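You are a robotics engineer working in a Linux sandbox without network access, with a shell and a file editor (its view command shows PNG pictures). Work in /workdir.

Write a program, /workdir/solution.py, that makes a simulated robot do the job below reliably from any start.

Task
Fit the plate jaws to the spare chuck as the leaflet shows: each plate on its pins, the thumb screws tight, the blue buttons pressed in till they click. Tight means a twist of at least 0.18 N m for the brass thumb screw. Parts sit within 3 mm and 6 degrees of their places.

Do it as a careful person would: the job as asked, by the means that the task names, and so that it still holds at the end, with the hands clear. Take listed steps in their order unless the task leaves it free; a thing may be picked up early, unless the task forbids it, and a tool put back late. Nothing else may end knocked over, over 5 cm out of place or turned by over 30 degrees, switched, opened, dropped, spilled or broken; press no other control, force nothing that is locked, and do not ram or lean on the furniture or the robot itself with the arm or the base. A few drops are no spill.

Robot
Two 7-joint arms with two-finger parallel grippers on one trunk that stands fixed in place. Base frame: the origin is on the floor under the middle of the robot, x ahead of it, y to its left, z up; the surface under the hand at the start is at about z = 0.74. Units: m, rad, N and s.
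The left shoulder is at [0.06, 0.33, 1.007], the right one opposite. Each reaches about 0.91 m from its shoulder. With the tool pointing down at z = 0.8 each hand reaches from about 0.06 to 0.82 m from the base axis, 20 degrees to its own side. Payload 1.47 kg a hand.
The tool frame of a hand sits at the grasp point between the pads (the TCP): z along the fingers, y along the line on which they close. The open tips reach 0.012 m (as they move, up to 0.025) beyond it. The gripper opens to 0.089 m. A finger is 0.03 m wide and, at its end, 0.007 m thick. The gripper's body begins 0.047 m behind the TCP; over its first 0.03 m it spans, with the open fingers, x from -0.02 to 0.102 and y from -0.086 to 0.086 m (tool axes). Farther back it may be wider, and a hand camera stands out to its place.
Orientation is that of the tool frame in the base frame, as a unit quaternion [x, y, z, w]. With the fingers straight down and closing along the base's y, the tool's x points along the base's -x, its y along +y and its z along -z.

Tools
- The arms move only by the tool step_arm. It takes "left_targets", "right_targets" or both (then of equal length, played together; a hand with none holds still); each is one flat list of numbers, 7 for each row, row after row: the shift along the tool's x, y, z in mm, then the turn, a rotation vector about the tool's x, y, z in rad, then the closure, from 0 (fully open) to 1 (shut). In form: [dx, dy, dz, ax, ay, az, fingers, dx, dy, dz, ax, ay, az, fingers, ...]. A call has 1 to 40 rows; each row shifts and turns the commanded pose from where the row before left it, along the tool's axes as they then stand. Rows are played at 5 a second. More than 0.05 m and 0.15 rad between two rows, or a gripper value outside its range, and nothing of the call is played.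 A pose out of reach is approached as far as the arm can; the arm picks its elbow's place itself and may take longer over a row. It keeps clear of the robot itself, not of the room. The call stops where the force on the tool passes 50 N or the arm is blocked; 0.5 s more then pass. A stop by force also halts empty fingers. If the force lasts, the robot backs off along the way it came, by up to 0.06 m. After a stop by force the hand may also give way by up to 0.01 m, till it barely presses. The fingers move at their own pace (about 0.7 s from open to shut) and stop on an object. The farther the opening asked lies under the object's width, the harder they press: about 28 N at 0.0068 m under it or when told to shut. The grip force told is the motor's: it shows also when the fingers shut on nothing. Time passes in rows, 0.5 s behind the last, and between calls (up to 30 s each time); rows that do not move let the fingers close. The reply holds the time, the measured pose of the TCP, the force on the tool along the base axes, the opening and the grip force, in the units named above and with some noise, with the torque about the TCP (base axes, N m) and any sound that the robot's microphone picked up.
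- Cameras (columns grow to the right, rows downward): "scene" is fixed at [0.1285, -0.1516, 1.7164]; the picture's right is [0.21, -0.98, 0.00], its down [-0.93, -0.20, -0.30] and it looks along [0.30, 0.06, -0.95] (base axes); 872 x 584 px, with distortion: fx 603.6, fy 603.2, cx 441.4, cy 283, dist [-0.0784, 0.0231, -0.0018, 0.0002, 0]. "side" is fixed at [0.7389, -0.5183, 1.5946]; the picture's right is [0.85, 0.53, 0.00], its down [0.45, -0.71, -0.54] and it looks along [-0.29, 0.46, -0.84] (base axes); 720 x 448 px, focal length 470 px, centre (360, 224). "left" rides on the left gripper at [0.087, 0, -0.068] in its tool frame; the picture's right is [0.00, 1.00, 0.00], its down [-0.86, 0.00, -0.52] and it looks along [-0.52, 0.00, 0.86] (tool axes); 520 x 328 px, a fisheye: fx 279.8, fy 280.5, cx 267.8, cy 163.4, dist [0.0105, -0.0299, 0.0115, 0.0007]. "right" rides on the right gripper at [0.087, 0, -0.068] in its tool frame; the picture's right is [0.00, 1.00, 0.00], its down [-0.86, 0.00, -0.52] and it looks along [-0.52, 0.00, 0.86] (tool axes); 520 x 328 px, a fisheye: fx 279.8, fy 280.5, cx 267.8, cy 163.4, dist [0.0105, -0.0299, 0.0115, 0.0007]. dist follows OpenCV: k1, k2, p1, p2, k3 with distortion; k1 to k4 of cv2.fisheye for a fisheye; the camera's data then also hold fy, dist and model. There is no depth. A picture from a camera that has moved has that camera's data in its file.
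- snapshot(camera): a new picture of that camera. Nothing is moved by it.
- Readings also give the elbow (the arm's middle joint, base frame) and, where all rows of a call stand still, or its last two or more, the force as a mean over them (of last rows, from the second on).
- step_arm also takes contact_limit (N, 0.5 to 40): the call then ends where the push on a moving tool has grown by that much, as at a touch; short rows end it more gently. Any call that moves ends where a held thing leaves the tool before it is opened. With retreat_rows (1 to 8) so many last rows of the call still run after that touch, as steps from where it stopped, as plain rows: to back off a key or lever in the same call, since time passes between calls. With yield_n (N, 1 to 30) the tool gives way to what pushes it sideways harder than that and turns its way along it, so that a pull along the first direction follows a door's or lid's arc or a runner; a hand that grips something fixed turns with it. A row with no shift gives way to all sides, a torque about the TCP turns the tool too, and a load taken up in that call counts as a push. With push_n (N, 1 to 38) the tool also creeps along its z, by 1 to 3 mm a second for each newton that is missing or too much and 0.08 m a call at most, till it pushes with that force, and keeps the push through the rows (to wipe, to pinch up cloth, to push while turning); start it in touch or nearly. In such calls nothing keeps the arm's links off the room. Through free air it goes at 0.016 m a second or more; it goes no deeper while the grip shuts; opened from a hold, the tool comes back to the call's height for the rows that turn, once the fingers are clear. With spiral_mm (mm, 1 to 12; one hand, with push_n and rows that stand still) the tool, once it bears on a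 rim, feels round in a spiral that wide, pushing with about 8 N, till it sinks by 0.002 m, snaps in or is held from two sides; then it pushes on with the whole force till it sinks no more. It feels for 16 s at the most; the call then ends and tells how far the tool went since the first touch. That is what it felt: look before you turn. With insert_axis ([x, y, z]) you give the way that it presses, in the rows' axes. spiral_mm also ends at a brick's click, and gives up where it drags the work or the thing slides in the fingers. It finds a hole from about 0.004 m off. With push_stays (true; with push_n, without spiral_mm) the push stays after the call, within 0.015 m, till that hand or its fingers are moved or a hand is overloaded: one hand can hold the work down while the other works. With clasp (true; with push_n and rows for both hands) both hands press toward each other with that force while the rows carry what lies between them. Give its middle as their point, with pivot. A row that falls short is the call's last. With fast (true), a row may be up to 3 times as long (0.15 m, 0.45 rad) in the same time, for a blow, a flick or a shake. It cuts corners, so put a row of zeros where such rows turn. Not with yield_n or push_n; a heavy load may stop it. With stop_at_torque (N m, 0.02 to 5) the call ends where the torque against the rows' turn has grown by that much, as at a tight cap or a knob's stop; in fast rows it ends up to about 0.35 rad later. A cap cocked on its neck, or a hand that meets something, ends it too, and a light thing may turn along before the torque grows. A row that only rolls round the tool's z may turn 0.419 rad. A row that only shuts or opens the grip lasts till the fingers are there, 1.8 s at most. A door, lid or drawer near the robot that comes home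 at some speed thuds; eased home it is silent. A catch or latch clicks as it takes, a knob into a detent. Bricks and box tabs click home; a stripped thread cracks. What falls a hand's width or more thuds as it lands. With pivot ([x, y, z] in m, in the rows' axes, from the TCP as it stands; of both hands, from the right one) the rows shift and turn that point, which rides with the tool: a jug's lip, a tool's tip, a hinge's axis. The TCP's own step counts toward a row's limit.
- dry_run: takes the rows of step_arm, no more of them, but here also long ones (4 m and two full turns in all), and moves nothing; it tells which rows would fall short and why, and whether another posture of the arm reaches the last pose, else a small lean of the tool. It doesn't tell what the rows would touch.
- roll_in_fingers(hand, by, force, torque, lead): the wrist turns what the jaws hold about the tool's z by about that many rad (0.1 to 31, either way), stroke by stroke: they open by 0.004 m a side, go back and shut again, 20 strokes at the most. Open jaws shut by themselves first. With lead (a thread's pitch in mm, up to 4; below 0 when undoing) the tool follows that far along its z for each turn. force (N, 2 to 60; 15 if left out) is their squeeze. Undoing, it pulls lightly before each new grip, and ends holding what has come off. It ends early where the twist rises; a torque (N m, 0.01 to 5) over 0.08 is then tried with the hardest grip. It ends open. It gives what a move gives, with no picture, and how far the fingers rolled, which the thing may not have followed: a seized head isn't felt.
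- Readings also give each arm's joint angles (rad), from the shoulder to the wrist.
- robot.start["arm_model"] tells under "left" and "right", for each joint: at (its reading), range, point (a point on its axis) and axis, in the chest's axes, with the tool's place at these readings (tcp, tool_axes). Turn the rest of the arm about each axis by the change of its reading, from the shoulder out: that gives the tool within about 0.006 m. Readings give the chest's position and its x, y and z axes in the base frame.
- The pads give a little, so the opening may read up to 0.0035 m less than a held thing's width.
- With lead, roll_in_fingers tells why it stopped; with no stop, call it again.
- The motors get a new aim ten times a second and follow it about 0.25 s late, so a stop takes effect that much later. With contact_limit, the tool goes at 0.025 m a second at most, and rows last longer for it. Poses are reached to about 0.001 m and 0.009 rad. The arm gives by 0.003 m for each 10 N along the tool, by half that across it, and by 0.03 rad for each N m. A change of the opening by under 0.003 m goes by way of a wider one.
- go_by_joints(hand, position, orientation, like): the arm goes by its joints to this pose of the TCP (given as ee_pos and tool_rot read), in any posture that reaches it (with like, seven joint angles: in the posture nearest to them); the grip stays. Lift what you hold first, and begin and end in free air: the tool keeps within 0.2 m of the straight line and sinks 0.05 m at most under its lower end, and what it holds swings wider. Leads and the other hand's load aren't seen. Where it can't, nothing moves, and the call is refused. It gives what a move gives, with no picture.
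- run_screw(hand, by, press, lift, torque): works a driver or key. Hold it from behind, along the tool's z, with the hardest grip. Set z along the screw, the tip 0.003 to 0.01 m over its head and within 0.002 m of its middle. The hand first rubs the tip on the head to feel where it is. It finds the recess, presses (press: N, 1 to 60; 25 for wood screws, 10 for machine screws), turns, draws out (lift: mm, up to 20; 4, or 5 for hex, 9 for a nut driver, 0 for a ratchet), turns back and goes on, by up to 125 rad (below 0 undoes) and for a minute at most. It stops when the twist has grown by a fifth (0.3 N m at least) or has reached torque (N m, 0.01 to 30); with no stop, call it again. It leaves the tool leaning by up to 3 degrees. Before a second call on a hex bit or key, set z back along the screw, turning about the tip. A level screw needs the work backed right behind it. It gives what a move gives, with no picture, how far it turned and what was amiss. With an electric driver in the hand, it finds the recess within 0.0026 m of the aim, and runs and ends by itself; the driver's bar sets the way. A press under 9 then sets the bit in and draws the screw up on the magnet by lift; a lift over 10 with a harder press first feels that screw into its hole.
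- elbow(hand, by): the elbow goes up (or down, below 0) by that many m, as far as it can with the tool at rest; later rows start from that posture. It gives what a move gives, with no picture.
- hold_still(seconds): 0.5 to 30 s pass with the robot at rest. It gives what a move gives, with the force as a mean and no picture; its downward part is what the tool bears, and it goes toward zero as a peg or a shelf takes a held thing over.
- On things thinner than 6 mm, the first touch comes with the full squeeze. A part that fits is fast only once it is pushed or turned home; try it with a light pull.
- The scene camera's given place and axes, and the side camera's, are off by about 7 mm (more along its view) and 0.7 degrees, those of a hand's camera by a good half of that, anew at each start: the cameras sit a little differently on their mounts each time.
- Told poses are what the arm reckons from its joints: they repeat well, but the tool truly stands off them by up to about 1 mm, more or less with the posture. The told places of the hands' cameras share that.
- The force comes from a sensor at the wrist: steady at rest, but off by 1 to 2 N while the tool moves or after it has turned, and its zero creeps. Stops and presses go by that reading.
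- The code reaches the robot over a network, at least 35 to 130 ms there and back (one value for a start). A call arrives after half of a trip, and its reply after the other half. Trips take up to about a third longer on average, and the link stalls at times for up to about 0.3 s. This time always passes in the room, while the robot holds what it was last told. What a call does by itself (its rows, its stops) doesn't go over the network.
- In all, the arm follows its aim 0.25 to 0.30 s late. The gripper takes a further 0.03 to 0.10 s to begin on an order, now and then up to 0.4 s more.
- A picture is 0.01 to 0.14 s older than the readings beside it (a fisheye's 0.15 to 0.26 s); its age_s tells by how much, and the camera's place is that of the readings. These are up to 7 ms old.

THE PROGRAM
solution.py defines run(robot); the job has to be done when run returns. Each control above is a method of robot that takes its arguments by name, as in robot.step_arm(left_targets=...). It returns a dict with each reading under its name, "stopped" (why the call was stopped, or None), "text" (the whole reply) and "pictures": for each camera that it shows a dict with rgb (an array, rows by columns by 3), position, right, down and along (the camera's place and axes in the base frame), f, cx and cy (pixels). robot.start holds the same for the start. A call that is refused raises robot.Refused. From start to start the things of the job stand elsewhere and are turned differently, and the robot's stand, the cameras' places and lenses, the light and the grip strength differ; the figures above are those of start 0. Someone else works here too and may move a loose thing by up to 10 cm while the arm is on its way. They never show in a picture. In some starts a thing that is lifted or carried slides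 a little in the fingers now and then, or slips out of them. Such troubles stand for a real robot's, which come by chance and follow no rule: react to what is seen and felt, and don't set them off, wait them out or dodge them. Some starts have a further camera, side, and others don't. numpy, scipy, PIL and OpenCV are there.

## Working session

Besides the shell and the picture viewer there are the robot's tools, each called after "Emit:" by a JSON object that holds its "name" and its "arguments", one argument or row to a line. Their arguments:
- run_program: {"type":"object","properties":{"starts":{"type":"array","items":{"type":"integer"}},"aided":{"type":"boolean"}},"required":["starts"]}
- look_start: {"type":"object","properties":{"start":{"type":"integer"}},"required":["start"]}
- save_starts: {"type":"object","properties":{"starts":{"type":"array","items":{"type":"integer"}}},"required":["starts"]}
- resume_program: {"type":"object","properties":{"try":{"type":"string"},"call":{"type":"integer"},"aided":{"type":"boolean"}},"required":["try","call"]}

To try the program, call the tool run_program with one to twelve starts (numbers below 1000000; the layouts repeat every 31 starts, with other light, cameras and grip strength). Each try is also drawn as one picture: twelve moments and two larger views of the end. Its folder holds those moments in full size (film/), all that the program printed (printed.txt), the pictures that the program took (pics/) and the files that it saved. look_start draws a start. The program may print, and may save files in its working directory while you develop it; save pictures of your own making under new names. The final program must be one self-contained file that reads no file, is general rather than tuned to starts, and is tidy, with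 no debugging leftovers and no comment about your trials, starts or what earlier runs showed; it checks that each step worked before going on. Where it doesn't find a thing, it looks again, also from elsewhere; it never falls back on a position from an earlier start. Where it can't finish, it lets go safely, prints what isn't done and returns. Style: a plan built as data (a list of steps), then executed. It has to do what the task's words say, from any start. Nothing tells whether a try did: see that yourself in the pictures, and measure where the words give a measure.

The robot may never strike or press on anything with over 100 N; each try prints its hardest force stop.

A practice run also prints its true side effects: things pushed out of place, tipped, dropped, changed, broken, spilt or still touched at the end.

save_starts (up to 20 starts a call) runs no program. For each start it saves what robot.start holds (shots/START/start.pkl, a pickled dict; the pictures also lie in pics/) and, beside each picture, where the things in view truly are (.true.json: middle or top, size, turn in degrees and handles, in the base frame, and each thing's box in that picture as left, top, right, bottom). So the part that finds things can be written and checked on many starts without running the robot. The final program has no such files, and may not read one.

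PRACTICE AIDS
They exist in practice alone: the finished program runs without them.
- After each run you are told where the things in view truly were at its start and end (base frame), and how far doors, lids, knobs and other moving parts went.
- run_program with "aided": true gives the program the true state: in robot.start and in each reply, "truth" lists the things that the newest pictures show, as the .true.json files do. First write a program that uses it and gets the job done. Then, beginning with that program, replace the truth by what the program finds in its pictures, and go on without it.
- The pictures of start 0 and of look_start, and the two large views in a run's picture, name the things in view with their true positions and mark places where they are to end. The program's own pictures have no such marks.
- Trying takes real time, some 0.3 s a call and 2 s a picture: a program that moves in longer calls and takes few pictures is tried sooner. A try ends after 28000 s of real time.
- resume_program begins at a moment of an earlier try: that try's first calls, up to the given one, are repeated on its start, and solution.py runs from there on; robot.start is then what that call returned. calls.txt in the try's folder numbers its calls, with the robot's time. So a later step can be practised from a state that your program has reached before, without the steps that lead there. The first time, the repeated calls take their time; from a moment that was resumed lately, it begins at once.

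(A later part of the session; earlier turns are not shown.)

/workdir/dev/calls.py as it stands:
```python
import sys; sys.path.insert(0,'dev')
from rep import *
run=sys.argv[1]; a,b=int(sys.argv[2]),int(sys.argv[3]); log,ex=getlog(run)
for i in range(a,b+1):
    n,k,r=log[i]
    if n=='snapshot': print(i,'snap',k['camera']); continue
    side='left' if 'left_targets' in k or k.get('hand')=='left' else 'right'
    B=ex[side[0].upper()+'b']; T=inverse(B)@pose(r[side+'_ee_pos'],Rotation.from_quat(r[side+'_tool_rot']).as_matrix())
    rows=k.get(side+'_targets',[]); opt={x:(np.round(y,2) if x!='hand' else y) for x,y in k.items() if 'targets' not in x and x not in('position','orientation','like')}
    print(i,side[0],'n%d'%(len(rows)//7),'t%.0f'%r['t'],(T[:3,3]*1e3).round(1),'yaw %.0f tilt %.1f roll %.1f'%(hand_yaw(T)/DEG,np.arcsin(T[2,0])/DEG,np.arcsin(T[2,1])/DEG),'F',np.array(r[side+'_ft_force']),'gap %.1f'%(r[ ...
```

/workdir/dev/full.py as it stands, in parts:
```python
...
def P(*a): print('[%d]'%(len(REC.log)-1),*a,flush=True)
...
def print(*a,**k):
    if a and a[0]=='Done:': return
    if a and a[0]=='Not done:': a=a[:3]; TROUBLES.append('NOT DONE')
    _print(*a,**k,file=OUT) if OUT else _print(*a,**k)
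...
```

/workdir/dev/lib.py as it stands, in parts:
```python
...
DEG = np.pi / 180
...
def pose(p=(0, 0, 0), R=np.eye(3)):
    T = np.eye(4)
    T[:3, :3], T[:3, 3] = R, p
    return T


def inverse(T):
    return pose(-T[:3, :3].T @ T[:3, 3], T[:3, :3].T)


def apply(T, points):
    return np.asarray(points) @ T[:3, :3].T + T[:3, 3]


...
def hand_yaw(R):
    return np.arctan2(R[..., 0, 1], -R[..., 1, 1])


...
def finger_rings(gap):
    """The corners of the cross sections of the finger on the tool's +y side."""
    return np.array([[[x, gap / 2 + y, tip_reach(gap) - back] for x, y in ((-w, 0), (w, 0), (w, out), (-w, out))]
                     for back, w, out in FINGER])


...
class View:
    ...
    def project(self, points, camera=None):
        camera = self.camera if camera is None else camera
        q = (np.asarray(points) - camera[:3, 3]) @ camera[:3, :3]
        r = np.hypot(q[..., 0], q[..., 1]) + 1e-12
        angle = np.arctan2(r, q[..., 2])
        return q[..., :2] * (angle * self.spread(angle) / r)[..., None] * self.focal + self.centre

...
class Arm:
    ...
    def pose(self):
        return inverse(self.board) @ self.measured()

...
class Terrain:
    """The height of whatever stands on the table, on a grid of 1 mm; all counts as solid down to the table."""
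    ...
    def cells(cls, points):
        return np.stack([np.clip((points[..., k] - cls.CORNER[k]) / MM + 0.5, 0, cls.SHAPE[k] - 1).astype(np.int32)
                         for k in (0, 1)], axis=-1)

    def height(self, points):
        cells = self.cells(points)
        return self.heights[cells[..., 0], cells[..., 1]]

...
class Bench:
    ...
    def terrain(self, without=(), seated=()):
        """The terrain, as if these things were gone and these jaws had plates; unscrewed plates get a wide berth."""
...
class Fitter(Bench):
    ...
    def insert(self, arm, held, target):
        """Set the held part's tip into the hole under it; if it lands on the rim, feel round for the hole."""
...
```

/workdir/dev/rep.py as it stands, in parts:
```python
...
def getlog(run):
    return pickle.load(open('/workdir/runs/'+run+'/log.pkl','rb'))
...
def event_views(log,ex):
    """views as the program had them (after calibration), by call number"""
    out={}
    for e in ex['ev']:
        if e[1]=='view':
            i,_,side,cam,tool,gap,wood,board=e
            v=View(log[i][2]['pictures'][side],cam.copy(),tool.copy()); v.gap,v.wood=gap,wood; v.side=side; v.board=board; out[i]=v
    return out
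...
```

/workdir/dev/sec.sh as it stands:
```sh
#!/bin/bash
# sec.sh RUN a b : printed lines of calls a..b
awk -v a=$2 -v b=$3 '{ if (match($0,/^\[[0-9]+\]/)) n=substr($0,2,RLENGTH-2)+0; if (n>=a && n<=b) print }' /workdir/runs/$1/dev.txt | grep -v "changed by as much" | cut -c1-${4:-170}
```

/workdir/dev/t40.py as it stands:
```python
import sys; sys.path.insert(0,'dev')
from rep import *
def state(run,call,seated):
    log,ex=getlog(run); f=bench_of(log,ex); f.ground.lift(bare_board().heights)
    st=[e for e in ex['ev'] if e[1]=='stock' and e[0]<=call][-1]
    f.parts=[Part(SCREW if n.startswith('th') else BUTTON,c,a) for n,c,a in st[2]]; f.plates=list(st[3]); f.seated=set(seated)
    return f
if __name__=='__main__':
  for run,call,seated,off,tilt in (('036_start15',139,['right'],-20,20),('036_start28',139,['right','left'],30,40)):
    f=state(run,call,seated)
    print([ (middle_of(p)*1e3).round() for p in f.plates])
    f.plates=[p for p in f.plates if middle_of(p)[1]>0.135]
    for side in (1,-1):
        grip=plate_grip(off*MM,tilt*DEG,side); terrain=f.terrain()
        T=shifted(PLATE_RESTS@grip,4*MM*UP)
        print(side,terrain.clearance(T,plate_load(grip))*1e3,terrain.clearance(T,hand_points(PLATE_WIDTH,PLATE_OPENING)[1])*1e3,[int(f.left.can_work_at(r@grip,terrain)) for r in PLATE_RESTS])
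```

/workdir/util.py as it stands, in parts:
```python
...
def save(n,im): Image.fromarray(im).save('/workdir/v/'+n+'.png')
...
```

Emit:
{"name": "run_program", "arguments": {
  "starts": [48,49,53,54,55,78],
  "aided": true
}}

```text
start 48: the program ran to its end; ended at 241 s after 118 calls; force stops 0; side effects: shirt pile is still touched; picture: runs/041_start48/film.png
truly, at the start (base frame, m): aluminium jaw plate middle [0.323, 0.273, 0.765], turned -90.0 degrees; aluminium jaw plate middle [0.471, 0.273, 0.765], turned -90.0 degrees; aluminium jaw plate middle [0.323, 0.18, 0.765], turned -90.0 degrees; aluminium jaw plate middle [0.471, 0.18, 0.765], turned -90.0 degrees; brass thumb screw middle [0.542, -0.191, 0.774], turned -84.0 degrees; brass thumb screw middle [0.445, -0.185, 0.774], turned -90.0 degrees; brass thumb screw middle [0.288, -0.249, 0.757], turned -25.0 degrees; brass thumb screw middle [0.508, 0.113, 0.769], turned -69.0 degrees; blue rubber button middle [0.502, 0.062, 0.765], turned 26.0 degrees; blue rubber button middle [0.384, -0.257, 0.753], turned -30.0 degrees; blue rubber button middle [0.248, -0.167, 0.765], turned 145.0 degrees; blue rubber button middle [0.29, -0.034, 0.765], turned -125.0 degrees; blue rubber button middle [0.44, -0.261, 0.749], turned 173.0 degrees; blue rubber button middle [0.43, -0.224, 0.765], turned 57.0 degrees; blue rubber button middle [0.49, 0.021, 0.765], turned 87.0 degrees; blue rubber button middle [0.498, -0.048, 0.765], turned 32.0 degrees
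truly, at the end (base frame, m): aluminium jaw plate middle [0.323, 0.273, 0.765], turned -90.0 degrees; aluminium jaw plate middle [0.471, 0.273, 0.765], turned -90.0 degrees; aluminium jaw plate middle [0.323, 0.18, 0.765], turned -90.0 degrees; aluminium jaw plate middle [0.471, 0.18, 0.765], turned -90.0 degrees; brass thumb screw middle [0.444, -0.115, 0.774], turned -68.0 degrees; brass thumb screw middle [0.445, -0.185, 0.774], turned -90.0 degrees; brass thumb screw middle [0.288, -0.249, 0.757], turned -25.0 degrees; brass thumb screw middle [0.508, 0.113, 0.769], turned -69.0 degrees; blue rubber button middle [0.502, 0.062, 0.765], turned 26.0 degrees; blue rubber button middle [0.384, -0.257, 0.753], turned -30.0 degrees; blue rubber button middle [0.248, -0.167, 0.765], turned 145.0 degrees; blue rubber button middle [0.29, -0.034, 0.765], turned -125.0 degrees; blue rubber button middle [0.44, -0.261, 0.749], turned 173.0 degrees; blue rubber button middle [0.43, -0.224, 0.765], turned 57.0 degrees; blue rubber button middle [0.49, 0.021, 0.765], turned 87.0 degrees; blue rubber button middle [0.498, -0.048, 0.765], turned 32.0 degrees
[58] stand awkward screws and buttons in the racks: the hand met something on its way down
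[71] stand awkward screws and buttons in the racks: the hand met something on its way down
[85] stand awkward screws and buttons in the racks: the hand met something on its way down
[96] stand awkward screws and buttons in the racks: the hand met something on its way down
[106] stand awkward screws and buttons in the racks: the hand met something on its way down
[117] stand awkward screws and buttons in the racks: the hand met something on its way down
STOPPED sim t 240.6 cpu 32
calls 118 real 330

start 49: the program ran to its end; ended at 999 s after 515 calls; force stops 0; side effects: none; picture: runs/041_start49/film.png
truly, at the start (base frame, m): aluminium jaw plate middle [0.373, 0.273, 0.765], turned -90.0 degrees; aluminium jaw plate middle [0.521, 0.273, 0.765], turned -90.0 degrees; aluminium jaw plate middle [0.373, 0.18, 0.765], turned -90.0 degrees; aluminium jaw plate middle [0.521, 0.18, 0.765], turned -90.0 degrees; brass thumb screw middle [0.422, -0.252, 0.757], turned 64.0 degrees; brass thumb screw middle [0.278, 0.004, 0.757], turned 121.0 degrees; brass thumb screw middle [0.553, -0.115, 0.774], turned -90.0 degrees; brass thumb screw middle [0.318, -0.049, 0.769], turned -139.0 degrees; blue rubber button middle [0.331, -0.267, 0.749], turned 134.0 degrees; blue rubber button middle [0.467, -0.264, 0.749], turned -7.0 degrees; blue rubber button middle [0.562, 0.019, 0.765], turned -77.0 degrees; blue rubber button middle [0.345, 0.11, 0.765], turned 174.0 degrees; blue rubber button middle [0.363, -0.059, 0.765], turned -67.0 degrees; blue rubber button middle [0.519, -0.063, 0.765], turned -27.0 degrees; blue rubber button middle [0.563, -0.053, 0.765], turned -14.0 degrees; blue rubber button middle [0.531, -0.236, 0.765], turned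 133.0 degrees
truly, at the end (base frame, m): aluminium jaw plate middle [0.368, 0.037, 0.817], turned 177.0 degrees; aluminium jaw plate middle [0.503, 0.032, 0.817], turned -2.0 degrees; aluminium jaw plate middle [0.432, -0.033, 0.817], turned -92.0 degrees; aluminium jaw plate middle [0.438, 0.102, 0.817], turned 87.0 degrees; brass thumb screw middle [0.381, 0.037, 0.822], turned -18.0 degrees; brass thumb screw middle [0.437, 0.089, 0.822], turned 67.0 degrees; brass thumb screw middle [0.489, 0.032, 0.822], turned -114.0 degrees; brass thumb screw middle [0.433, -0.019, 0.822], turned -175.0 degrees; blue rubber button middle [0.403, 0.111, 0.827], turned 26.0 degrees; blue rubber button middle [0.362, 0.074, 0.827], turned -72.0 degrees; blue rubber button middle [0.508, -0.004, 0.827], turned -92.0 degrees; blue rubber button middle [0.475, 0.108, 0.827], turned 84.0 degrees; blue rubber button middle [0.396, -0.039, 0.827], turned -66.0 degrees; blue rubber button middle [0.512, 0.068, 0.827], turned -102.0 degrees; blue rubber button middle [0.468, -0.042, 0.827], turned 1.0 degrees; blue rubber button middle [0.359, 0.002, 0.827], turned 103.0 degrees
[37] stand awkward screws and buttons in the racks: the hand met something on its way down
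FINISHED sim t 998.9 cpu 40
calls 516 real 1689

start 53: the program ran to its end; ended at 962 s after 500 calls; force stops 0; side effects: none; picture: runs/041_start53/film.png
truly, at the start (base frame, m): aluminium jaw plate middle [0.323, 0.123, 0.765], turned -90.0 degrees; aluminium jaw plate middle [0.471, 0.123, 0.765], turned -90.0 degrees; aluminium jaw plate middle [0.323, 0.03, 0.765], turned -90.0 degrees; aluminium jaw plate middle [0.471, 0.03, 0.765], turned -90.0 degrees; brass thumb screw middle [0.539, -0.245, 0.769], turned 169.0 degrees; brass thumb screw middle [0.542, -0.143, 0.774], turned 136.0 degrees; brass thumb screw middle [0.388, -0.223, 0.769], turned -110.0 degrees; brass thumb screw middle [0.463, -0.388, 0.769], turned -137.0 degrees; blue rubber button middle [0.48, -0.085, 0.765], turned 91.0 degrees; blue rubber button middle [0.337, -0.25, 0.77], turned 106.0 degrees; blue rubber button middle [0.272, -0.163, 0.765], turned -9.0 degrees; blue rubber button middle [0.251, -0.21, 0.765], turned -144.0 degrees; blue rubber button middle [0.492, -0.047, 0.765], turned -13.0 degrees; blue rubber button middle [0.23, -0.305, 0.753], turned -102.0 degrees; blue rubber button middle [0.536, -0.353, 0.765], turned -80.0 degrees; blue rubber button middle [0.296, -0.049, 0.765], turned -90.0 degrees
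truly, at the end (base frame, m): aluminium jaw plate middle [0.452, -0.119, 0.817], turned -2.0 degrees; aluminium jaw plate middle [0.317, -0.114, 0.817], turned 178.0 degrees; aluminium jaw plate middle [0.386, -0.049, 0.817], turned 88.0 degrees; aluminium jaw plate middle [0.382, -0.184, 0.817], turned -92.0 degrees; brass thumb screw middle [0.386, -0.063, 0.822], turned -178.0 degrees; brass thumb screw middle [0.382, -0.17, 0.822], turned 123.0 degrees; brass thumb screw middle [0.438, -0.118, 0.822], turned -147.0 degrees; brass thumb screw middle [0.33, -0.115, 0.822], turned -71.0 degrees; blue rubber button middle [0.308, -0.15, 0.827], turned 76.0 degrees; blue rubber button middle [0.346, -0.19, 0.827], turned 106.0 degrees; blue rubber button middle [0.461, -0.084, 0.827], turned -128.0 degrees; blue rubber button middle [0.423, -0.043, 0.827], turned -9.0 degrees; blue rubber button middle [0.458, -0.156, 0.827], turned -57.0 degrees; blue rubber button middle [0.351, -0.04, 0.827], turned -147.0 degrees; blue rubber button middle [0.418, -0.193, 0.827], turned -64.0 degrees; blue rubber button middle [0.311, -0.078, 0.827], turned -148.0 degrees

FINISHED sim t 961.6 cpu 31
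calls 501 real 1798

start 54: the program ran to its end; ended at 1173 s after 574 calls; force stops 0; side effects: none; picture: runs/041_start54/film.png
truly, at the start (base frame, m): aluminium jaw plate middle [0.323, 0.273, 0.765], turned -90.0 degrees; aluminium jaw plate middle [0.471, 0.273, 0.765], turned -90.0 degrees; aluminium jaw plate middle [0.323, 0.18, 0.765], turned -90.0 degrees; aluminium jaw plate middle [0.471, 0.18, 0.765], turned -90.0 degrees; brass thumb screw middle [0.414, -0.072, 0.769], turned -58.0 degrees; brass thumb screw middle [0.23, 0.011, 0.757], turned 88.0 degrees; brass thumb screw middle [0.533, -0.125, 0.769], turned 147.0 degrees; brass thumb screw middle [0.383, -0.233, 0.769], turned 96.0 degrees; blue rubber button middle [0.481, 0.098, 0.765], turned 88.0 degrees; blue rubber button middle [0.226, -0.179, 0.753], turned -91.0 degrees; blue rubber button middle [0.47, -0.237, 0.765], turned 35.0 degrees; blue rubber button middle [0.506, -0.002, 0.765], turned -64.0 degrees; blue rubber button middle [0.247, -0.121, 0.765], turned 0.0 degrees; blue rubber button middle [0.278, -0.043, 0.765], turned 7.0 degrees; blue rubber button middle [0.58, -0.202, 0.753], turned 70.0 degrees; blue rubber button middle [0.32, -0.063, 0.765], turned -100.0 degrees
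truly, at the end (base frame, m): aluminium jaw plate middle [0.318, 0.038, 0.817], turned 177.0 degrees; aluminium jaw plate middle [0.453, 0.031, 0.817], turned -3.0 degrees; aluminium jaw plate middle [0.389, 0.102, 0.817], turned 87.0 degrees; aluminium jaw plate middle [0.382, -0.032, 0.817], turned -93.0 degrees; brass thumb screw middle [0.383, -0.019, 0.822], turned -138.0 degrees; brass thumb screw middle [0.388, 0.089, 0.822], turned 42.0 degrees; brass thumb screw middle [0.439, 0.032, 0.822], turned 154.0 degrees; brass thumb screw middle [0.331, 0.038, 0.822], turned 103.0 degrees; blue rubber button middle [0.458, -0.005, 0.827], turned -1.0 degrees; blue rubber button middle [0.353, 0.112, 0.827], turned -90.0 degrees; blue rubber button middle [0.312, 0.075, 0.827], turned 96.0 degrees; blue rubber button middle [0.309, 0.003, 0.827], turned -151.0 degrees; blue rubber button middle [0.417, -0.041, 0.827], turned 105.0 degrees; blue rubber button middle [0.346, -0.037, 0.827], turned 7.0 degrees; blue rubber button middle [0.425, 0.108, 0.827], turned 115.0 degrees; blue rubber button middle [0.462, 0.067, 0.827], turned -100.0 degrees
[62] set a plate on the pins of the right jaw: the thing has slipped out of the fingers
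[365] set button 1 into the far plate: the button does not show where it should be
[436] set button 1 into the left plate: the right arm was stopped in row 1 (right hand): the held thing left the tool; the commanded pose is now the measured one
[551] set button 2 into the near plate: the button does not show where it should be
FINISHED sim t 1173.0 cpu 48
calls 575 real 1765

start 55: the program ran to its end; ended at 1017 s after 510 calls; force stops 0; side effects: none; picture: runs/041_start55/film.png
truly, at the start (base frame, m): aluminium jaw plate middle [0.373, 0.223, 0.765], turned -90.0 degrees; aluminium jaw plate middle [0.521, 0.223, 0.765], turned -90.0 degrees; aluminium jaw plate middle [0.373, 0.13, 0.765], turned -90.0 degrees; aluminium jaw plate middle [0.521, 0.13, 0.765], turned -90.0 degrees; brass thumb screw middle [0.453, -0.117, 0.769], turned -156.0 degrees; brass thumb screw middle [0.574, 0.042, 0.769], turned -92.0 degrees; brass thumb screw middle [0.291, -0.241, 0.757], turned -1.0 degrees; brass thumb screw middle [0.509, -0.273, 0.769], turned 49.0 degrees; blue rubber button middle [0.548, -0.03, 0.765], turned -39.0 degrees; blue rubber button middle [0.559, -0.118, 0.765], turned 115.0 degrees; blue rubber button middle [0.328, -0.09, 0.765], turned -159.0 degrees; blue rubber button middle [0.281, -0.28, 0.753], turned -108.0 degrees; blue rubber button middle [0.273, -0.167, 0.749], turned -128.0 degrees; blue rubber button middle [0.365, -0.29, 0.765], turned 163.0 degrees; blue rubber button middle [0.303, -0.019, 0.765], turned 137.0 degrees; blue rubber button middle [0.586, -0.275, 0.765], turned 55.0 degrees
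truly, at the end (base frame, m): aluminium jaw plate middle [0.502, -0.016, 0.817], turned -1.0 degrees; aluminium jaw plate middle [0.367, -0.014, 0.817], turned 179.0 degrees; aluminium jaw plate middle [0.434, -0.082, 0.817], turned -91.0 degrees; aluminium jaw plate middle [0.436, 0.052, 0.817], turned 89.0 degrees; brass thumb screw middle [0.436, 0.039, 0.822], turned 131.0 degrees; brass thumb screw middle [0.434, -0.069, 0.822], turned -104.0 degrees; brass thumb screw middle [0.381, -0.014, 0.822], turned 27.0 degrees; brass thumb screw middle [0.489, -0.016, 0.822], turned -45.0 degrees; blue rubber button middle [0.509, -0.052, 0.827], turned -54.0 degrees; blue rubber button middle [0.511, 0.02, 0.827], turned 70.0 degrees; blue rubber button middle [0.398, -0.089, 0.827], turned -174.0 degrees; blue rubber button middle [0.359, -0.05, 0.827], turned -63.0 degrees; blue rubber button middle [0.4, 0.061, 0.827], turned -63.0 degrees; blue rubber button middle [0.36, 0.022, 0.827], turned -32.0 degrees; blue rubber button middle [0.472, 0.059, 0.827], turned 137.0 degrees; blue rubber button middle [0.47, -0.09, 0.827], turned 71.0 degrees

FINISHED sim t 1017.4 cpu 33
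calls 511 real 1762

start 78: the program ran to its end; ended at 1008 s after 514 calls; force stops 0; side effects: none; picture: runs/041_start78/film.png
truly, at the start (base frame, m): aluminium jaw plate middle [0.423, 0.223, 0.765], turned -90.0 degrees; aluminium jaw plate middle [0.571, 0.223, 0.765], turned -90.0 degrees; aluminium jaw plate middle [0.423, 0.13, 0.765], turned -90.0 degrees; aluminium jaw plate middle [0.571, 0.13, 0.765], turned -90.0 degrees; brass thumb screw middle [0.56, -0.118, 0.769], turned 26.0 degrees; brass thumb screw middle [0.632, -0.047, 0.769], turned 97.0 degrees; brass thumb screw middle [0.614, -0.096, 0.769], turned 69.0 degrees; brass thumb screw middle [0.356, -0.077, 0.769], turned 94.0 degrees; blue rubber button middle [0.326, -0.246, 0.749], turned 89.0 degrees; blue rubber button middle [0.586, -0.284, 0.765], turned 43.0 degrees; blue rubber button middle [0.499, -0.31, 0.749], turned 24.0 degrees; blue rubber button middle [0.328, 0.093, 0.753], turned -13.0 degrees; blue rubber button middle [0.417, 0.078, 0.765], turned -94.0 degrees; blue rubber button middle [0.359, -0.138, 0.77], turned 47.0 degrees; blue rubber button middle [0.369, 0.014, 0.765], turned -15.0 degrees; blue rubber button middle [0.599, 0.013, 0.765], turned 102.0 degrees
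truly, at the end (base frame, m): aluminium jaw plate middle [0.551, -0.019, 0.817], turned -2.0 degrees; aluminium jaw plate middle [0.416, -0.014, 0.817], turned 178.0 degrees; aluminium jaw plate middle [0.486, 0.051, 0.817], turned 88.0 degrees; aluminium jaw plate middle [0.481, -0.083, 0.817], turned -92.0 degrees; brass thumb screw middle [0.482, -0.07, 0.822], turned 72.0 degrees; brass thumb screw middle [0.486, 0.038, 0.822], turned 117.0 degrees; brass thumb screw middle [0.538, -0.018, 0.822], turned 62.0 degrees; brass thumb screw middle [0.43, -0.014, 0.822], turned 62.0 degrees; blue rubber button middle [0.517, -0.092, 0.827], turned 80.0 degrees; blue rubber button middle [0.408, -0.05, 0.827], turned 12.0 degrees; blue rubber button middle [0.445, -0.089, 0.827], turned 2.0 degrees; blue rubber button middle [0.522, 0.057, 0.827], turned 17.0 degrees; blue rubber button middle [0.45, 0.06, 0.827], turned -138.0 degrees; blue rubber button middle [0.41, 0.022, 0.827], turned 92.0 degrees; blue rubber button middle [0.559, 0.017, 0.827], turned 60.0 degrees; blue rubber button middle [0.557, -0.055, 0.827], turned 57.0 degrees

FINISHED sim t 1008.2 cpu 38
calls 515 real 1803
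```

```bash
cd /workdir && dev/sec.sh 041_start48 50 118 190 | grep -v "straighten\|elbow\|new \|stock" | head -50; python3 dev/calls.py 041_start48 54 60 40; dev/sec.sh 041_start49 30 55 190 | grep -v "straighten\|elbow\|new \|stock" | head
```

```text
[51]     feel 3N left 9.5 F [-0.1  0.  -0.1] gap 25.5
[52]       row 2 (right hand): it sank and bears again, or is held from two sides 
[55]     confirm th ok share 0.69 shift [-1.26 -0.83 -0.04] ang 1.4
[55]   carry bu[  54.6 -301.2    9.2] lean 78 h 80 | right w20 risk 24.7 bend 80 x 0 d 5.5 yaw 80 tilt -1 roll 0 -> bu[ -21.  -249.    35.6] lean 90 h 90 t 97.0
[57]     confirm bu ok share 0.84 shift [-0.1   0.93 -0.05] ang 4.0
[58]     feel 5N left 10.0 F [-0.5  0.2  1.2] gap 28.4
[58]     grasp gap 28.4 force 0.0 stray 0.1
[58] TROUBLE stand awkward screws and buttons in the racks: the hand met something on its way down t 106
[66] OK look again t 118
[66]   carry bu[  54.6 -300.2    9.5] lean 88 h 80 | right w20 risk 24.8 bend -90 x -2 d 3.5 yaw -99 tilt 1 roll 0 -> bu[ -21.  -249.    35.6] lean 90 h 90 t 118.2
[70]     confirm bu ok share 0.66 shift [-0.14  1.16 -0.06] ang 5.8
[71]     feel 5N left 7.6 F [ 0.1 -0.   0. ] gap 29.3
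[71]     grasp gap 29.3 force 0.0 stray 0.1
[71] TROUBLE stand awkward screws and buttons in the racks: the hand met something on its way down t 129
[79] OK look again t 146
[79]   carry bu[  54.7 -300.1    9.1] lean 89 h 78 | left w20 risk 24.6 bend -90 x -2 d 3.5 yaw -101 tilt 0 roll 0 -> bu[ -21.  -249.    35.6] lean 90 h 90 t 74.0
[84]     confirm bu ok share 0.77 shift [1.33 1.11 0.01] ang 3.8
[85]     feel 5N left 10.1 F [ 0.3  0.  -0.1] gap 28.4
[85]     grasp gap 28.4 force 0.1 stray 0.6
[85] TROUBLE stand awkward screws and buttons in the racks: the hand met something on its way down t 164
[93] OK look again t 178
[93]   carry bu[  54.8 -300.3    9.6] lean 82 h 81 | left w20 risk 21.9 bend 90 x 2 d 3.5 yaw 81 tilt -7 roll 0 -> bu[ -21.  -249.    35.6] lean 90 h 90 t 178.3
[95]     confirm bu ok share 0.90 shift [ 0.79  0.67 -0.  ] ang 0.8
[96]     feel 5N left 6.4 F [-0.7  0.2  1.3] gap 28.8
[96]     grasp gap 28.8 force 0.0 stray 0.0
[96] TROUBLE stand awkward screws and buttons in the racks: the hand met something on its way down t 192
[102] OK look again t 204
[102]   carry bu[  54.7 -300.5    9.9] lean 82 h 82 | right w20 risk 25.7 bend 90 x 2 d 3.5 yaw 82 tilt -7 roll 0 -> bu[ -21.  -249.    35.6] lean 90 h 90 t 152.6
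[105]     confirm bu ok share 0.84 shift [ 0.24  1.12 -0.11] ang 2.4
[106]     feel 5N left 5.7 F [-0.1 -0.1  0.2] gap 28.8
[106]     grasp gap 28.8 force 0.1 stray 0.4
[106] TROUBLE stand awkward screws and buttons in the racks: the hand met something on its way down t 220
[114] OK look again t 232
[114]   carry bu[  54.6 -300.3    9.2] lean 87 h 80 | right w20 risk 25.8 bend -90 x -2 d 3.5 yaw -99 tilt 2 roll 0 -> bu[ -21.  -249.    35.6] lean 90 h 90 t 232.0
[116]     confirm bu ok share 0.66 shift [ 0.06  1.56 -0.07] ang 6.3
[117]     feel 5N left 7.9 F [ 0.1 -0.   0. ] gap 29.7
[117]     grasp gap 29.7 force 0.0 stray 0.2
[117] TROUBLE stand awkward screws and buttons in the racks: the hand met something on its way down t 241
54 r n5 t97 [  54.8 -152.9  114.4] yaw 30 tilt -2.4 roll -0.0 F [-0.2 -0.1 -0.1] gap 34.8   
55 snap right
56 r n10 t103 [  54.9 -301.2   78.4] yaw 80 tilt -1.1 roll -0.3 F [-0.4  0.   0.1] gap 28.8   
57 snap right
58 r n12 t106 [  55.3 -299.5   38.2] yaw 80 tilt -1.2 roll -0.0 F [-0.5  0.2  1.2] gap 28.4 {'contact_limit': np.int64(5)} row 11 (right hand): the force on the to 
59 r n1 t107 [  54.9 -299.8   38.5] yaw 80 tilt -1.2 roll -0.0 F [0.3 0.3 0.1] gap 28.8   
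60 r n5 t108 [  54.3 -300.6   89.1] yaw 80 tilt -1.2 roll -0.0 F [-0.1 -0.4 -0.3] gap 28.8   
[33] OK find the plates, screws and buttons t 52
[33]   carry bu[  32.7 -303.     9.3] lean 81 h 89 | right w20 risk 20.7 bend 90 x -2 d 5.5 yaw 89 tilt -8 roll 0 -> bu[  89.  -232.    44.9] lean 90 h 90 t 35.0
[36]     confirm bu ok share 0.94 shift [ 0.26 -0.28 -0.06] ang 1.4
[37]     feel 5N left 8.5 F [-0.2 -0.  -0.1] gap 28.7
[37]     grasp gap 28.7 force 0.1 stray 0.4
[37] TROUBLE stand awkward screws and buttons in the racks: the hand met something on its way down t 73
[45] OK look again t 85
[45]   carry bu[  32.6 -303.3    9.6] lean 83 h 90 | right w20 risk 20.8 bend -90 x 2 d 5.5 yaw -89 tilt 6 roll 0 -> bu[  89.  -232.    44.9] lean 90 h 90 t 84.6
[47]     confirm bu ok share 0.74 shift [-0.26  0.79 -0.03] ang 1.6
[48]     feel 5N left 0.5 F [-0.  -0.2  0.1] gap 29.7
```

```bash
cd /workdir && cat > /tmp/t.py <<'E'
import sys; sys.path.insert(0,'dev')
from t40 import *
ims=[]
for run,call in (('041_start48',58),('041_start49',37)):
    f=state(run,call,[]); log,ex=getlog(run); V=event_views(log,ex)
    t=f.terrain().heights
    c=Terrain.cells(np.array([0.04,-0.31,0]))
    im=(np.clip(t[c[0]-164:c[0]+164,c[1]-70:c[1]+70]/0.05,0,1)*255).astype(np.uint8)[::-1,::-1]
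    i=max(j for j in V if j<call); print(i)
    j=sorted(V)[0]
    ims.append(np.hstack([cv2.cvtColor(im,cv2.COLOR_GRAY2RGB),V[i].rgb,V[sorted(V)[8]].rgb]))
save('a',up(np.vstack(ims),1.35))
E
python3 /tmp/t.py
```

```text
57
36
```

View /workdir/v/a.png

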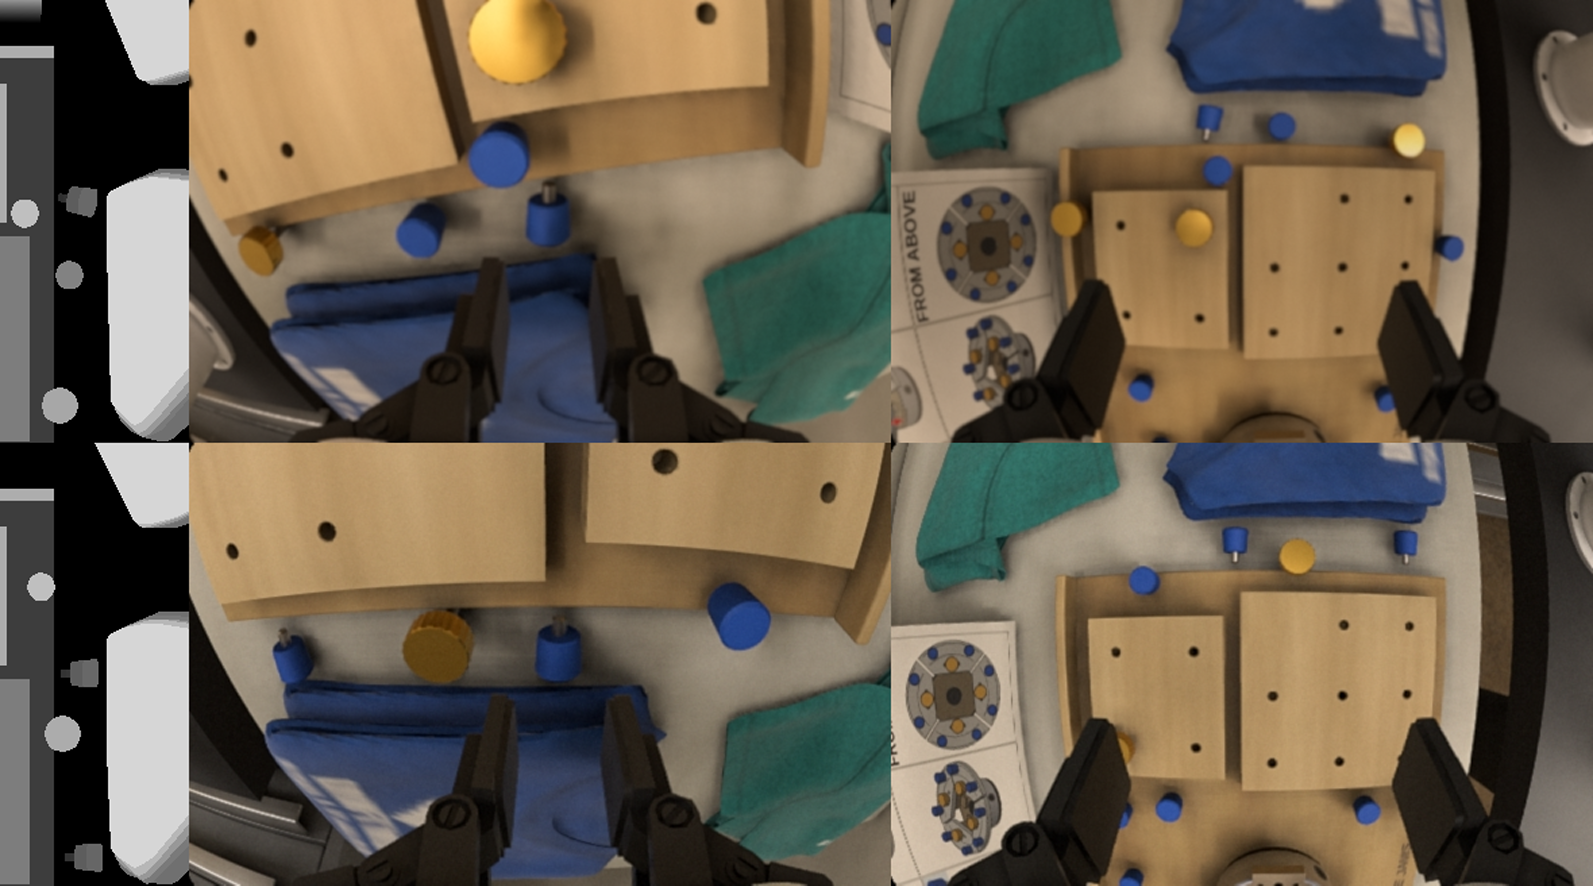

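```bash
cd /workdir && cat > dev/chan.py <<'E'
import sys,os; sys.path.insert(0,'dev')
from rep import *
for run in sorted(os.listdir('runs')):
    if run<'037': continue
    try: log,ex=getlog(run)
    except Exception: continue
    G=ex['ground'].astype(np.float32); G=Terrain(G/1e3 if ex['ground'].dtype==np.uint8 else G)
    for i,(n,k,r) in enumerate(log):
        if n=='step_arm' and k.get('contact_limit')==5:
            side='left' if 'left_targets' in k else 'right'; B=ex[side[0].upper()+'b']
            T=inverse(B)@pose(r[side+'_ee_pos'],Rotation.from_quat(r[side+'_tool_rot']).as_matrix())
            if T[1,3]<-0.285 and T[2,3]<0.045:
                R=finger_rings(r[side+'_finger_gap']); P=apply(T,np.concatenate([R,R*[1,-1,1]],axis=1))
                tip=P[0]; lo=tip[:,1].argmin(); hi=tip[:,1].argmax()
                ys=np.arange(-0.282,-0.4,-0.001); h=G.height(np.c_[np.full(len(ys),tip[lo,0]),ys]); e=ys[(h>0.015).argmax()] if h.max()>0.015 else 0
                w=P[2][P[2][:,1].argmin()]; w2=P[3][P[3][:,1].argmin()]
                print(run,'L%d'%(int(run.split('start')[1])%31),i,'STOP' if r['stopped'] else 'ok  ','yaw %4.0f tilt %3.0f'%(hand_yaw(T)/DEG,np.arcsin(T[2,0])/DEG),'shirt side',(tip[lo]*1e3).round(1),'14up',(w[1:]*1e3).round(1),'34up',(w2[1:]*1e3).round(1),'board side',(tip[hi,1:]*1e3).round(1),'model edge %.0f'%(e*1e3))
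E
python3 dev/chan.py
```

```text
037_start0 L0 37 ok   yaw   90 tilt -20 shirt side [ -66.9 -318.3   14.2] 14up [-314.2   27.6] 34up [-307.4   46.4] board side [-289.4    3.8] model edge -322
037_start0 L0 65 ok   yaw   90 tilt -10 shirt side [  72.7 -315.6    7.9] 14up [-313.9   21.8] 34up [-310.5   41.5] board side [-285.1    2.7] model edge -346
037_start19 L19 37 ok   yaw   90 tilt -20 shirt side [  10.6 -318.5   15.8] 14up [-314.4   29.2] 34up [-307.6   48. ] board side [-289.4    5.4] model edge -323
037_start19 L19 105 ok   yaw  -90 tilt  30 shirt side [  29.1 -315.4   28.5] 14up [-309.   41.] 34up [-299.1   58.3] board side [-288.6   13.1] model edge -323
037_start20 L20 68 ok   yaw   88 tilt  -8 shirt side [  25.8 -315.5    8. ] 14up [-314.4   22. ] 34up [-311.6   41.8] board side [-283.4    3.6] model edge -320
037_start21 L21 37 ok   yaw   75 tilt -20 shirt side [  66.7 -317.2   25.4] 14up [-314.7   38.8] 34up [-308.1   57.6] board side [-281.8   15. ] model edge -333
037_start27 L27 87 ok   yaw   90 tilt  -7 shirt side [-143.7 -318.9    6.4] 14up [-317.8   20.4] 34up [-315.4   40.3] board side [-288.     2.7] model edge 0
037_start8 L8 42 ok   yaw   90 tilt  -7 shirt side [ -11.5 -314.5    5.3] 14up [-313.3   19.3] 34up [-310.8   39.1] board side [-283.8    1.3] model edge -318
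037_start8 L8 529 ok   yaw   90 tilt   2 shirt side [  64.4 -313.4    4. ] 14up [-314.6   18. ] 34up [-315.5   38. ] board side [-282.4    5.4] model edge -327
038_start31 L0 37 ok   yaw   90 tilt -20 shirt side [-109.9 -319.1   14.3] 14up [-314.9   27.6] 34up [-308.1   46.4] board side [-290.     3.9] model edge -332
038_start31 L0 76 ok   yaw   90 tilt -10 shirt side [  33.3 -310.7   20.6] 14up [-308.8   34.5] 34up [-305.2   54.2] board side [-280.3   15.1] model edge -320
038_start31 L0 694 ok   yaw  -91 tilt   4 shirt side [  10.5 -315.     5. ] 14up [-314.7   19. ] 34up [-313.2   38.9] board side [-283.6    2.7] model edge -320
038_start37 L6 45 ok   yaw  -90 tilt  30 shirt side [  67.3 -312.5   28.8] 14up [-306.    41.2] 34up [-295.9   58.5] board side [-285.9   13.3] model edge -333
038_start41 L10 39 ok   yaw  -45 tilt  40 shirt side [-142.1 -349.    22.6] 14up [-347.2   33.7] 34up [-338.1   49. ] board side [-301.5    2.9] model edge 0
038_start41 L10 537 ok   yaw   90 tilt   0 shirt side [  -4.4 -303.8   16.4] 14up [-304.5   30.4] 34up [-304.5   50.4] board side [-273.    16.3] model edge -321
038_start50 L19 37 ok   yaw   90 tilt -20 shirt side [ -33.5 -314.9   15.3] 14up [-310.7   28.7] 34up [-303.9   47.5] board side [-285.7    4.8] model edge -321
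038_start50 L19 118 ok   yaw  -90 tilt  30 shirt side [  29.7 -313.2   28.6] 14up [-306.8   41. ] 34up [-296.8   58.3] board side [-286.5   13.4] model edge -320
038_start50 L19 650 ok   yaw   90 tilt  -0 shirt side [-138.6 -315.1   11.4] 14up [-315.7   25.4] 34up [-315.7   45.4] board side [-284.1   11.3] model edge 0
038_start57 L26 39 ok   yaw   90 tilt -20 shirt side [  -2.5 -318.    16.4] 14up [-313.9   29.8] 34up [-307.1   48.6] board side [-289.     5.7] model edge -322
038_start57 L26 496 ok   yaw   90 tilt   0 shirt side [ -89.7 -316.8   11.3] 14up [-317.5   25.2] 34up [-317.5   45.2] board side [-285.9   11.4] model edge -326
039_start37 L6 45 ok   yaw  -90 tilt  30 shirt side [  39.4 -311.7   29.2] 14up [-305.3   41.7] 34up [-295.3   59. ] board side [-285.    13.8] model edge -320
039_start44 L13 42 ok   yaw   79 tilt  -7 shirt side [  91.7 -322.2    6.3] 14up [-322.2   20.3] 34up [-319.7   40.1] board side [-283.8    2.4] model edge 0
039_start47 L16 611 ok   yaw   94 tilt  -9 shirt side [  -5.4 -316.6    7.9] 14up [-315.5   21.8] 34up [-312.4   41.6] board side [-283.5    3.4] model edge -318
039_start56 L25 37 ok   yaw   92 tilt  -4 shirt side [-125.3 -317.7    7.9] 14up [-317.5   21.9] 34up [-316.    41.8] board side [-285.6    5.8] model edge 0
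039_start60 L29 37 ok   yaw  -90 tilt   7 shirt side [  33.9 -315.4    7.2] 14up [-314.4   21.2] 34up [-312.   41.] board side [-284.5    3.7] model edge -320
039_start60 L29 67 ok   yaw  -87 tilt   8 shirt side [-110.8 -317.7    7.2] 14up [-316.7   21.2] 34up [-313.9   41. ] board side [-285.3    3.1] model edge -332
039_start69 L7 37 ok   yaw   94 tilt -17 shirt side [ -54.8 -319.    11.5] 14up [-315.9   25.1] 34up [-310.    44.2] board side [-286.8    2.5] model edge -321
039_start69 L7 216 ok   yaw   90 tilt   0 shirt side [ -67.2 -302.1   20.8] 14up [-302.8   34.8] 34up [-302.9   54.8] board side [-271.3   20.9] model edge -322
040_start32 L1 37 ok   yaw   93 tilt  -6 shirt side [  -8.9 -319.2    4.9] 14up [-318.5   18.8] 34up [-316.3   38.7] board side [-286.6    1.5] model edge -321
040_start32 L1 478 ok   yaw   90 tilt   0 shirt side [ -82.2 -316.8   10.5] 14up [-317.4   24.5] 34up [-317.5   44.5] board side [-285.8   10.6] model edge -323
040_start43 L12 514 ok   yaw   90 tilt  10 shirt side [ -16.  -298.1   12.3] 14up [-301.1   26. ] 34up [-304.5   45.7] board side [-267.6   17.6] model edge -319
040_start43 L12 529 ok   yaw  -90 tilt -10 shirt side [  -0.5 -296.9   12.1] 14up [-299.9   25.7] 34up [-303.4   45.4] board side [-266.5   17.6] model edge -318
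040_start47 L16 568 ok   yaw   94 tilt  -7 shirt side [  -5.7 -316.5    5.4] 14up [-315.9   19.3] 34up [-313.6   39.2] board side [-282.6    1.8] model edge -318
041_start48 L17 58 STOP yaw   80 tilt  -1 shirt side [  73.4 -318.9   14.1] 14up [-320.2   28.2] 34up [-319.8   48.2] board side [-281.2   13.5] model edge -347
041_start48 L17 71 STOP yaw -100 tilt   2 shirt side [  73.8 -319.7   14.3] 14up [-320.9   28.3] 34up [-320.2   48.3] board side [-281.8   13.3] model edge -349
041_start48 L17 85 STOP yaw -101 tilt   1 shirt side [  73.8 -320.3   16.2] 14up [-321.9   30.2] 34up [-321.6   50.2] board side [-281.8   15.7] model edge -349
041_start48 L17 96 STOP yaw   81 tilt  -8 shirt side [  74.4 -320.8   15.2] 14up [-320.5   29.2] 34up [-317.9   49. ] board side [-284.1   10.9] model edge -349
041_start48 L17 106 STOP yaw   83 tilt  -7 shirt side [  73.6 -319.    14.4] 14up [-318.6   28.4] 34up [-316.    48.2] board side [-283.3   10.5] model edge -349
041_start48 L17 117 STOP yaw -100 tilt   3 shirt side [  73.2 -320.2   14.7] 14up [-321.2   28.7] 34up [-320.2   48.6] board side [-282.4   13.2] model edge -347
041_start49 L18 37 STOP yaw   90 tilt  -8 shirt side [  53.7 -316.7   14.4] 14up [-315.4   28.4] 34up [-312.6   48.2] board side [-286.1   10. ] model edge -320
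041_start49 L18 48 ok   yaw  -89 tilt   7 shirt side [  10.5 -316.5    6.4] 14up [-315.6   20.4] 34up [-313.2   40.2] board side [-285.4    2.8] model edge -320
041_start49 L18 79 ok   yaw   89 tilt  -8 shirt side [ -82.4 -318.     7.2] 14up [-316.9   21.2] 34up [-314.2   41. ] board side [-287.1    3.3] model edge -322
041_start54 L23 480 ok   yaw   90 tilt  -7 shirt side [ 103.8 -317.1    6.5] 14up [-316.1   20.4] 34up [-313.7   40.3] board side [-286.4    3.1] model edge 0
041_start78 L16 50 ok   yaw   94 tilt  -7 shirt side [  -5.4 -317.4    5.2] 14up [-316.8   19.1] 34up [-314.5   39. ] board side [-283.9    1.7] model edge -321
```

```bash
cd /workdir && cat > /tmp/t.py <<'E'
import sys; sys.path.insert(0,'dev')
from t40 import *
def top(v,x0,x1,y0,y1,z,res=0.25e-3):
    xs,ys=np.arange(x1,x0,-res),np.arange(y1,y0,-res)
    P=np.stack(np.broadcast_arrays(xs[:,None],ys[None],z),-1); px=v.project(P).astype(np.float32)
    return cv2.remap(v.rgb,px[...,0],px[...,1],cv2.INTER_CUBIC),(lambda p:np.c_[(y1-p[:,1])/res,(x1-p[:,0])/res].round().astype(np.int32))
ims=[]
for run,call,vi in (('041_start48',58,70),('041_start49',37,47),('040_start32',37,36),('041_start78',50,None)):
    log,ex=getlog(run); V=event_views(log,ex); f=state(run,call,[])
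    n,k,r=log[call]; side='left' if 'left_targets' in k else 'right'; B=ex[side[0].upper()+'b']
    T=inverse(B)@pose(r[side+'_ee_pos'],Rotation.from_quat(r[side+'_tool_rot']).as_matrix())
    if vi not in V: vi=max(j for j in V if j<call)
    x=T[0,3]
    im,to=top(V[vi],x-0.07,x+0.07,-0.365,-0.27,0.013)
    im=(255*(im/255)**0.6).astype(np.uint8)
    R=finger_rings(r[side+'_finger_gap'])
    for s in (1,-1): cv2.polylines(im,[to(apply(T,R[0]*[1,s,1]))],True,(255,0,0),1)
    xs,ys=np.arange(x+0.07,x-0.07,-0.25e-3),np.arange(-0.27,-0.365,-0.25e-3)
    H=f.ground.height(np.stack(np.broadcast_arrays(xs[:,None],ys[None]),-1))
    im[cv2.Canny((H>0.005).astype(np.uint8)*255,50,100)>0]=(0,255,0)
    ims.append(im[:558,:378]); print(V[vi].eye*1e3)
save('a',np.hstack(ims))
E
python3 /tmp/t.py
```

```text
[  39.4  -384.81  159.43]
[  35.44 -373.19  160.33]
[   8.18 -200.29  142.79]
[   5.95 -201.95  134.73]
```

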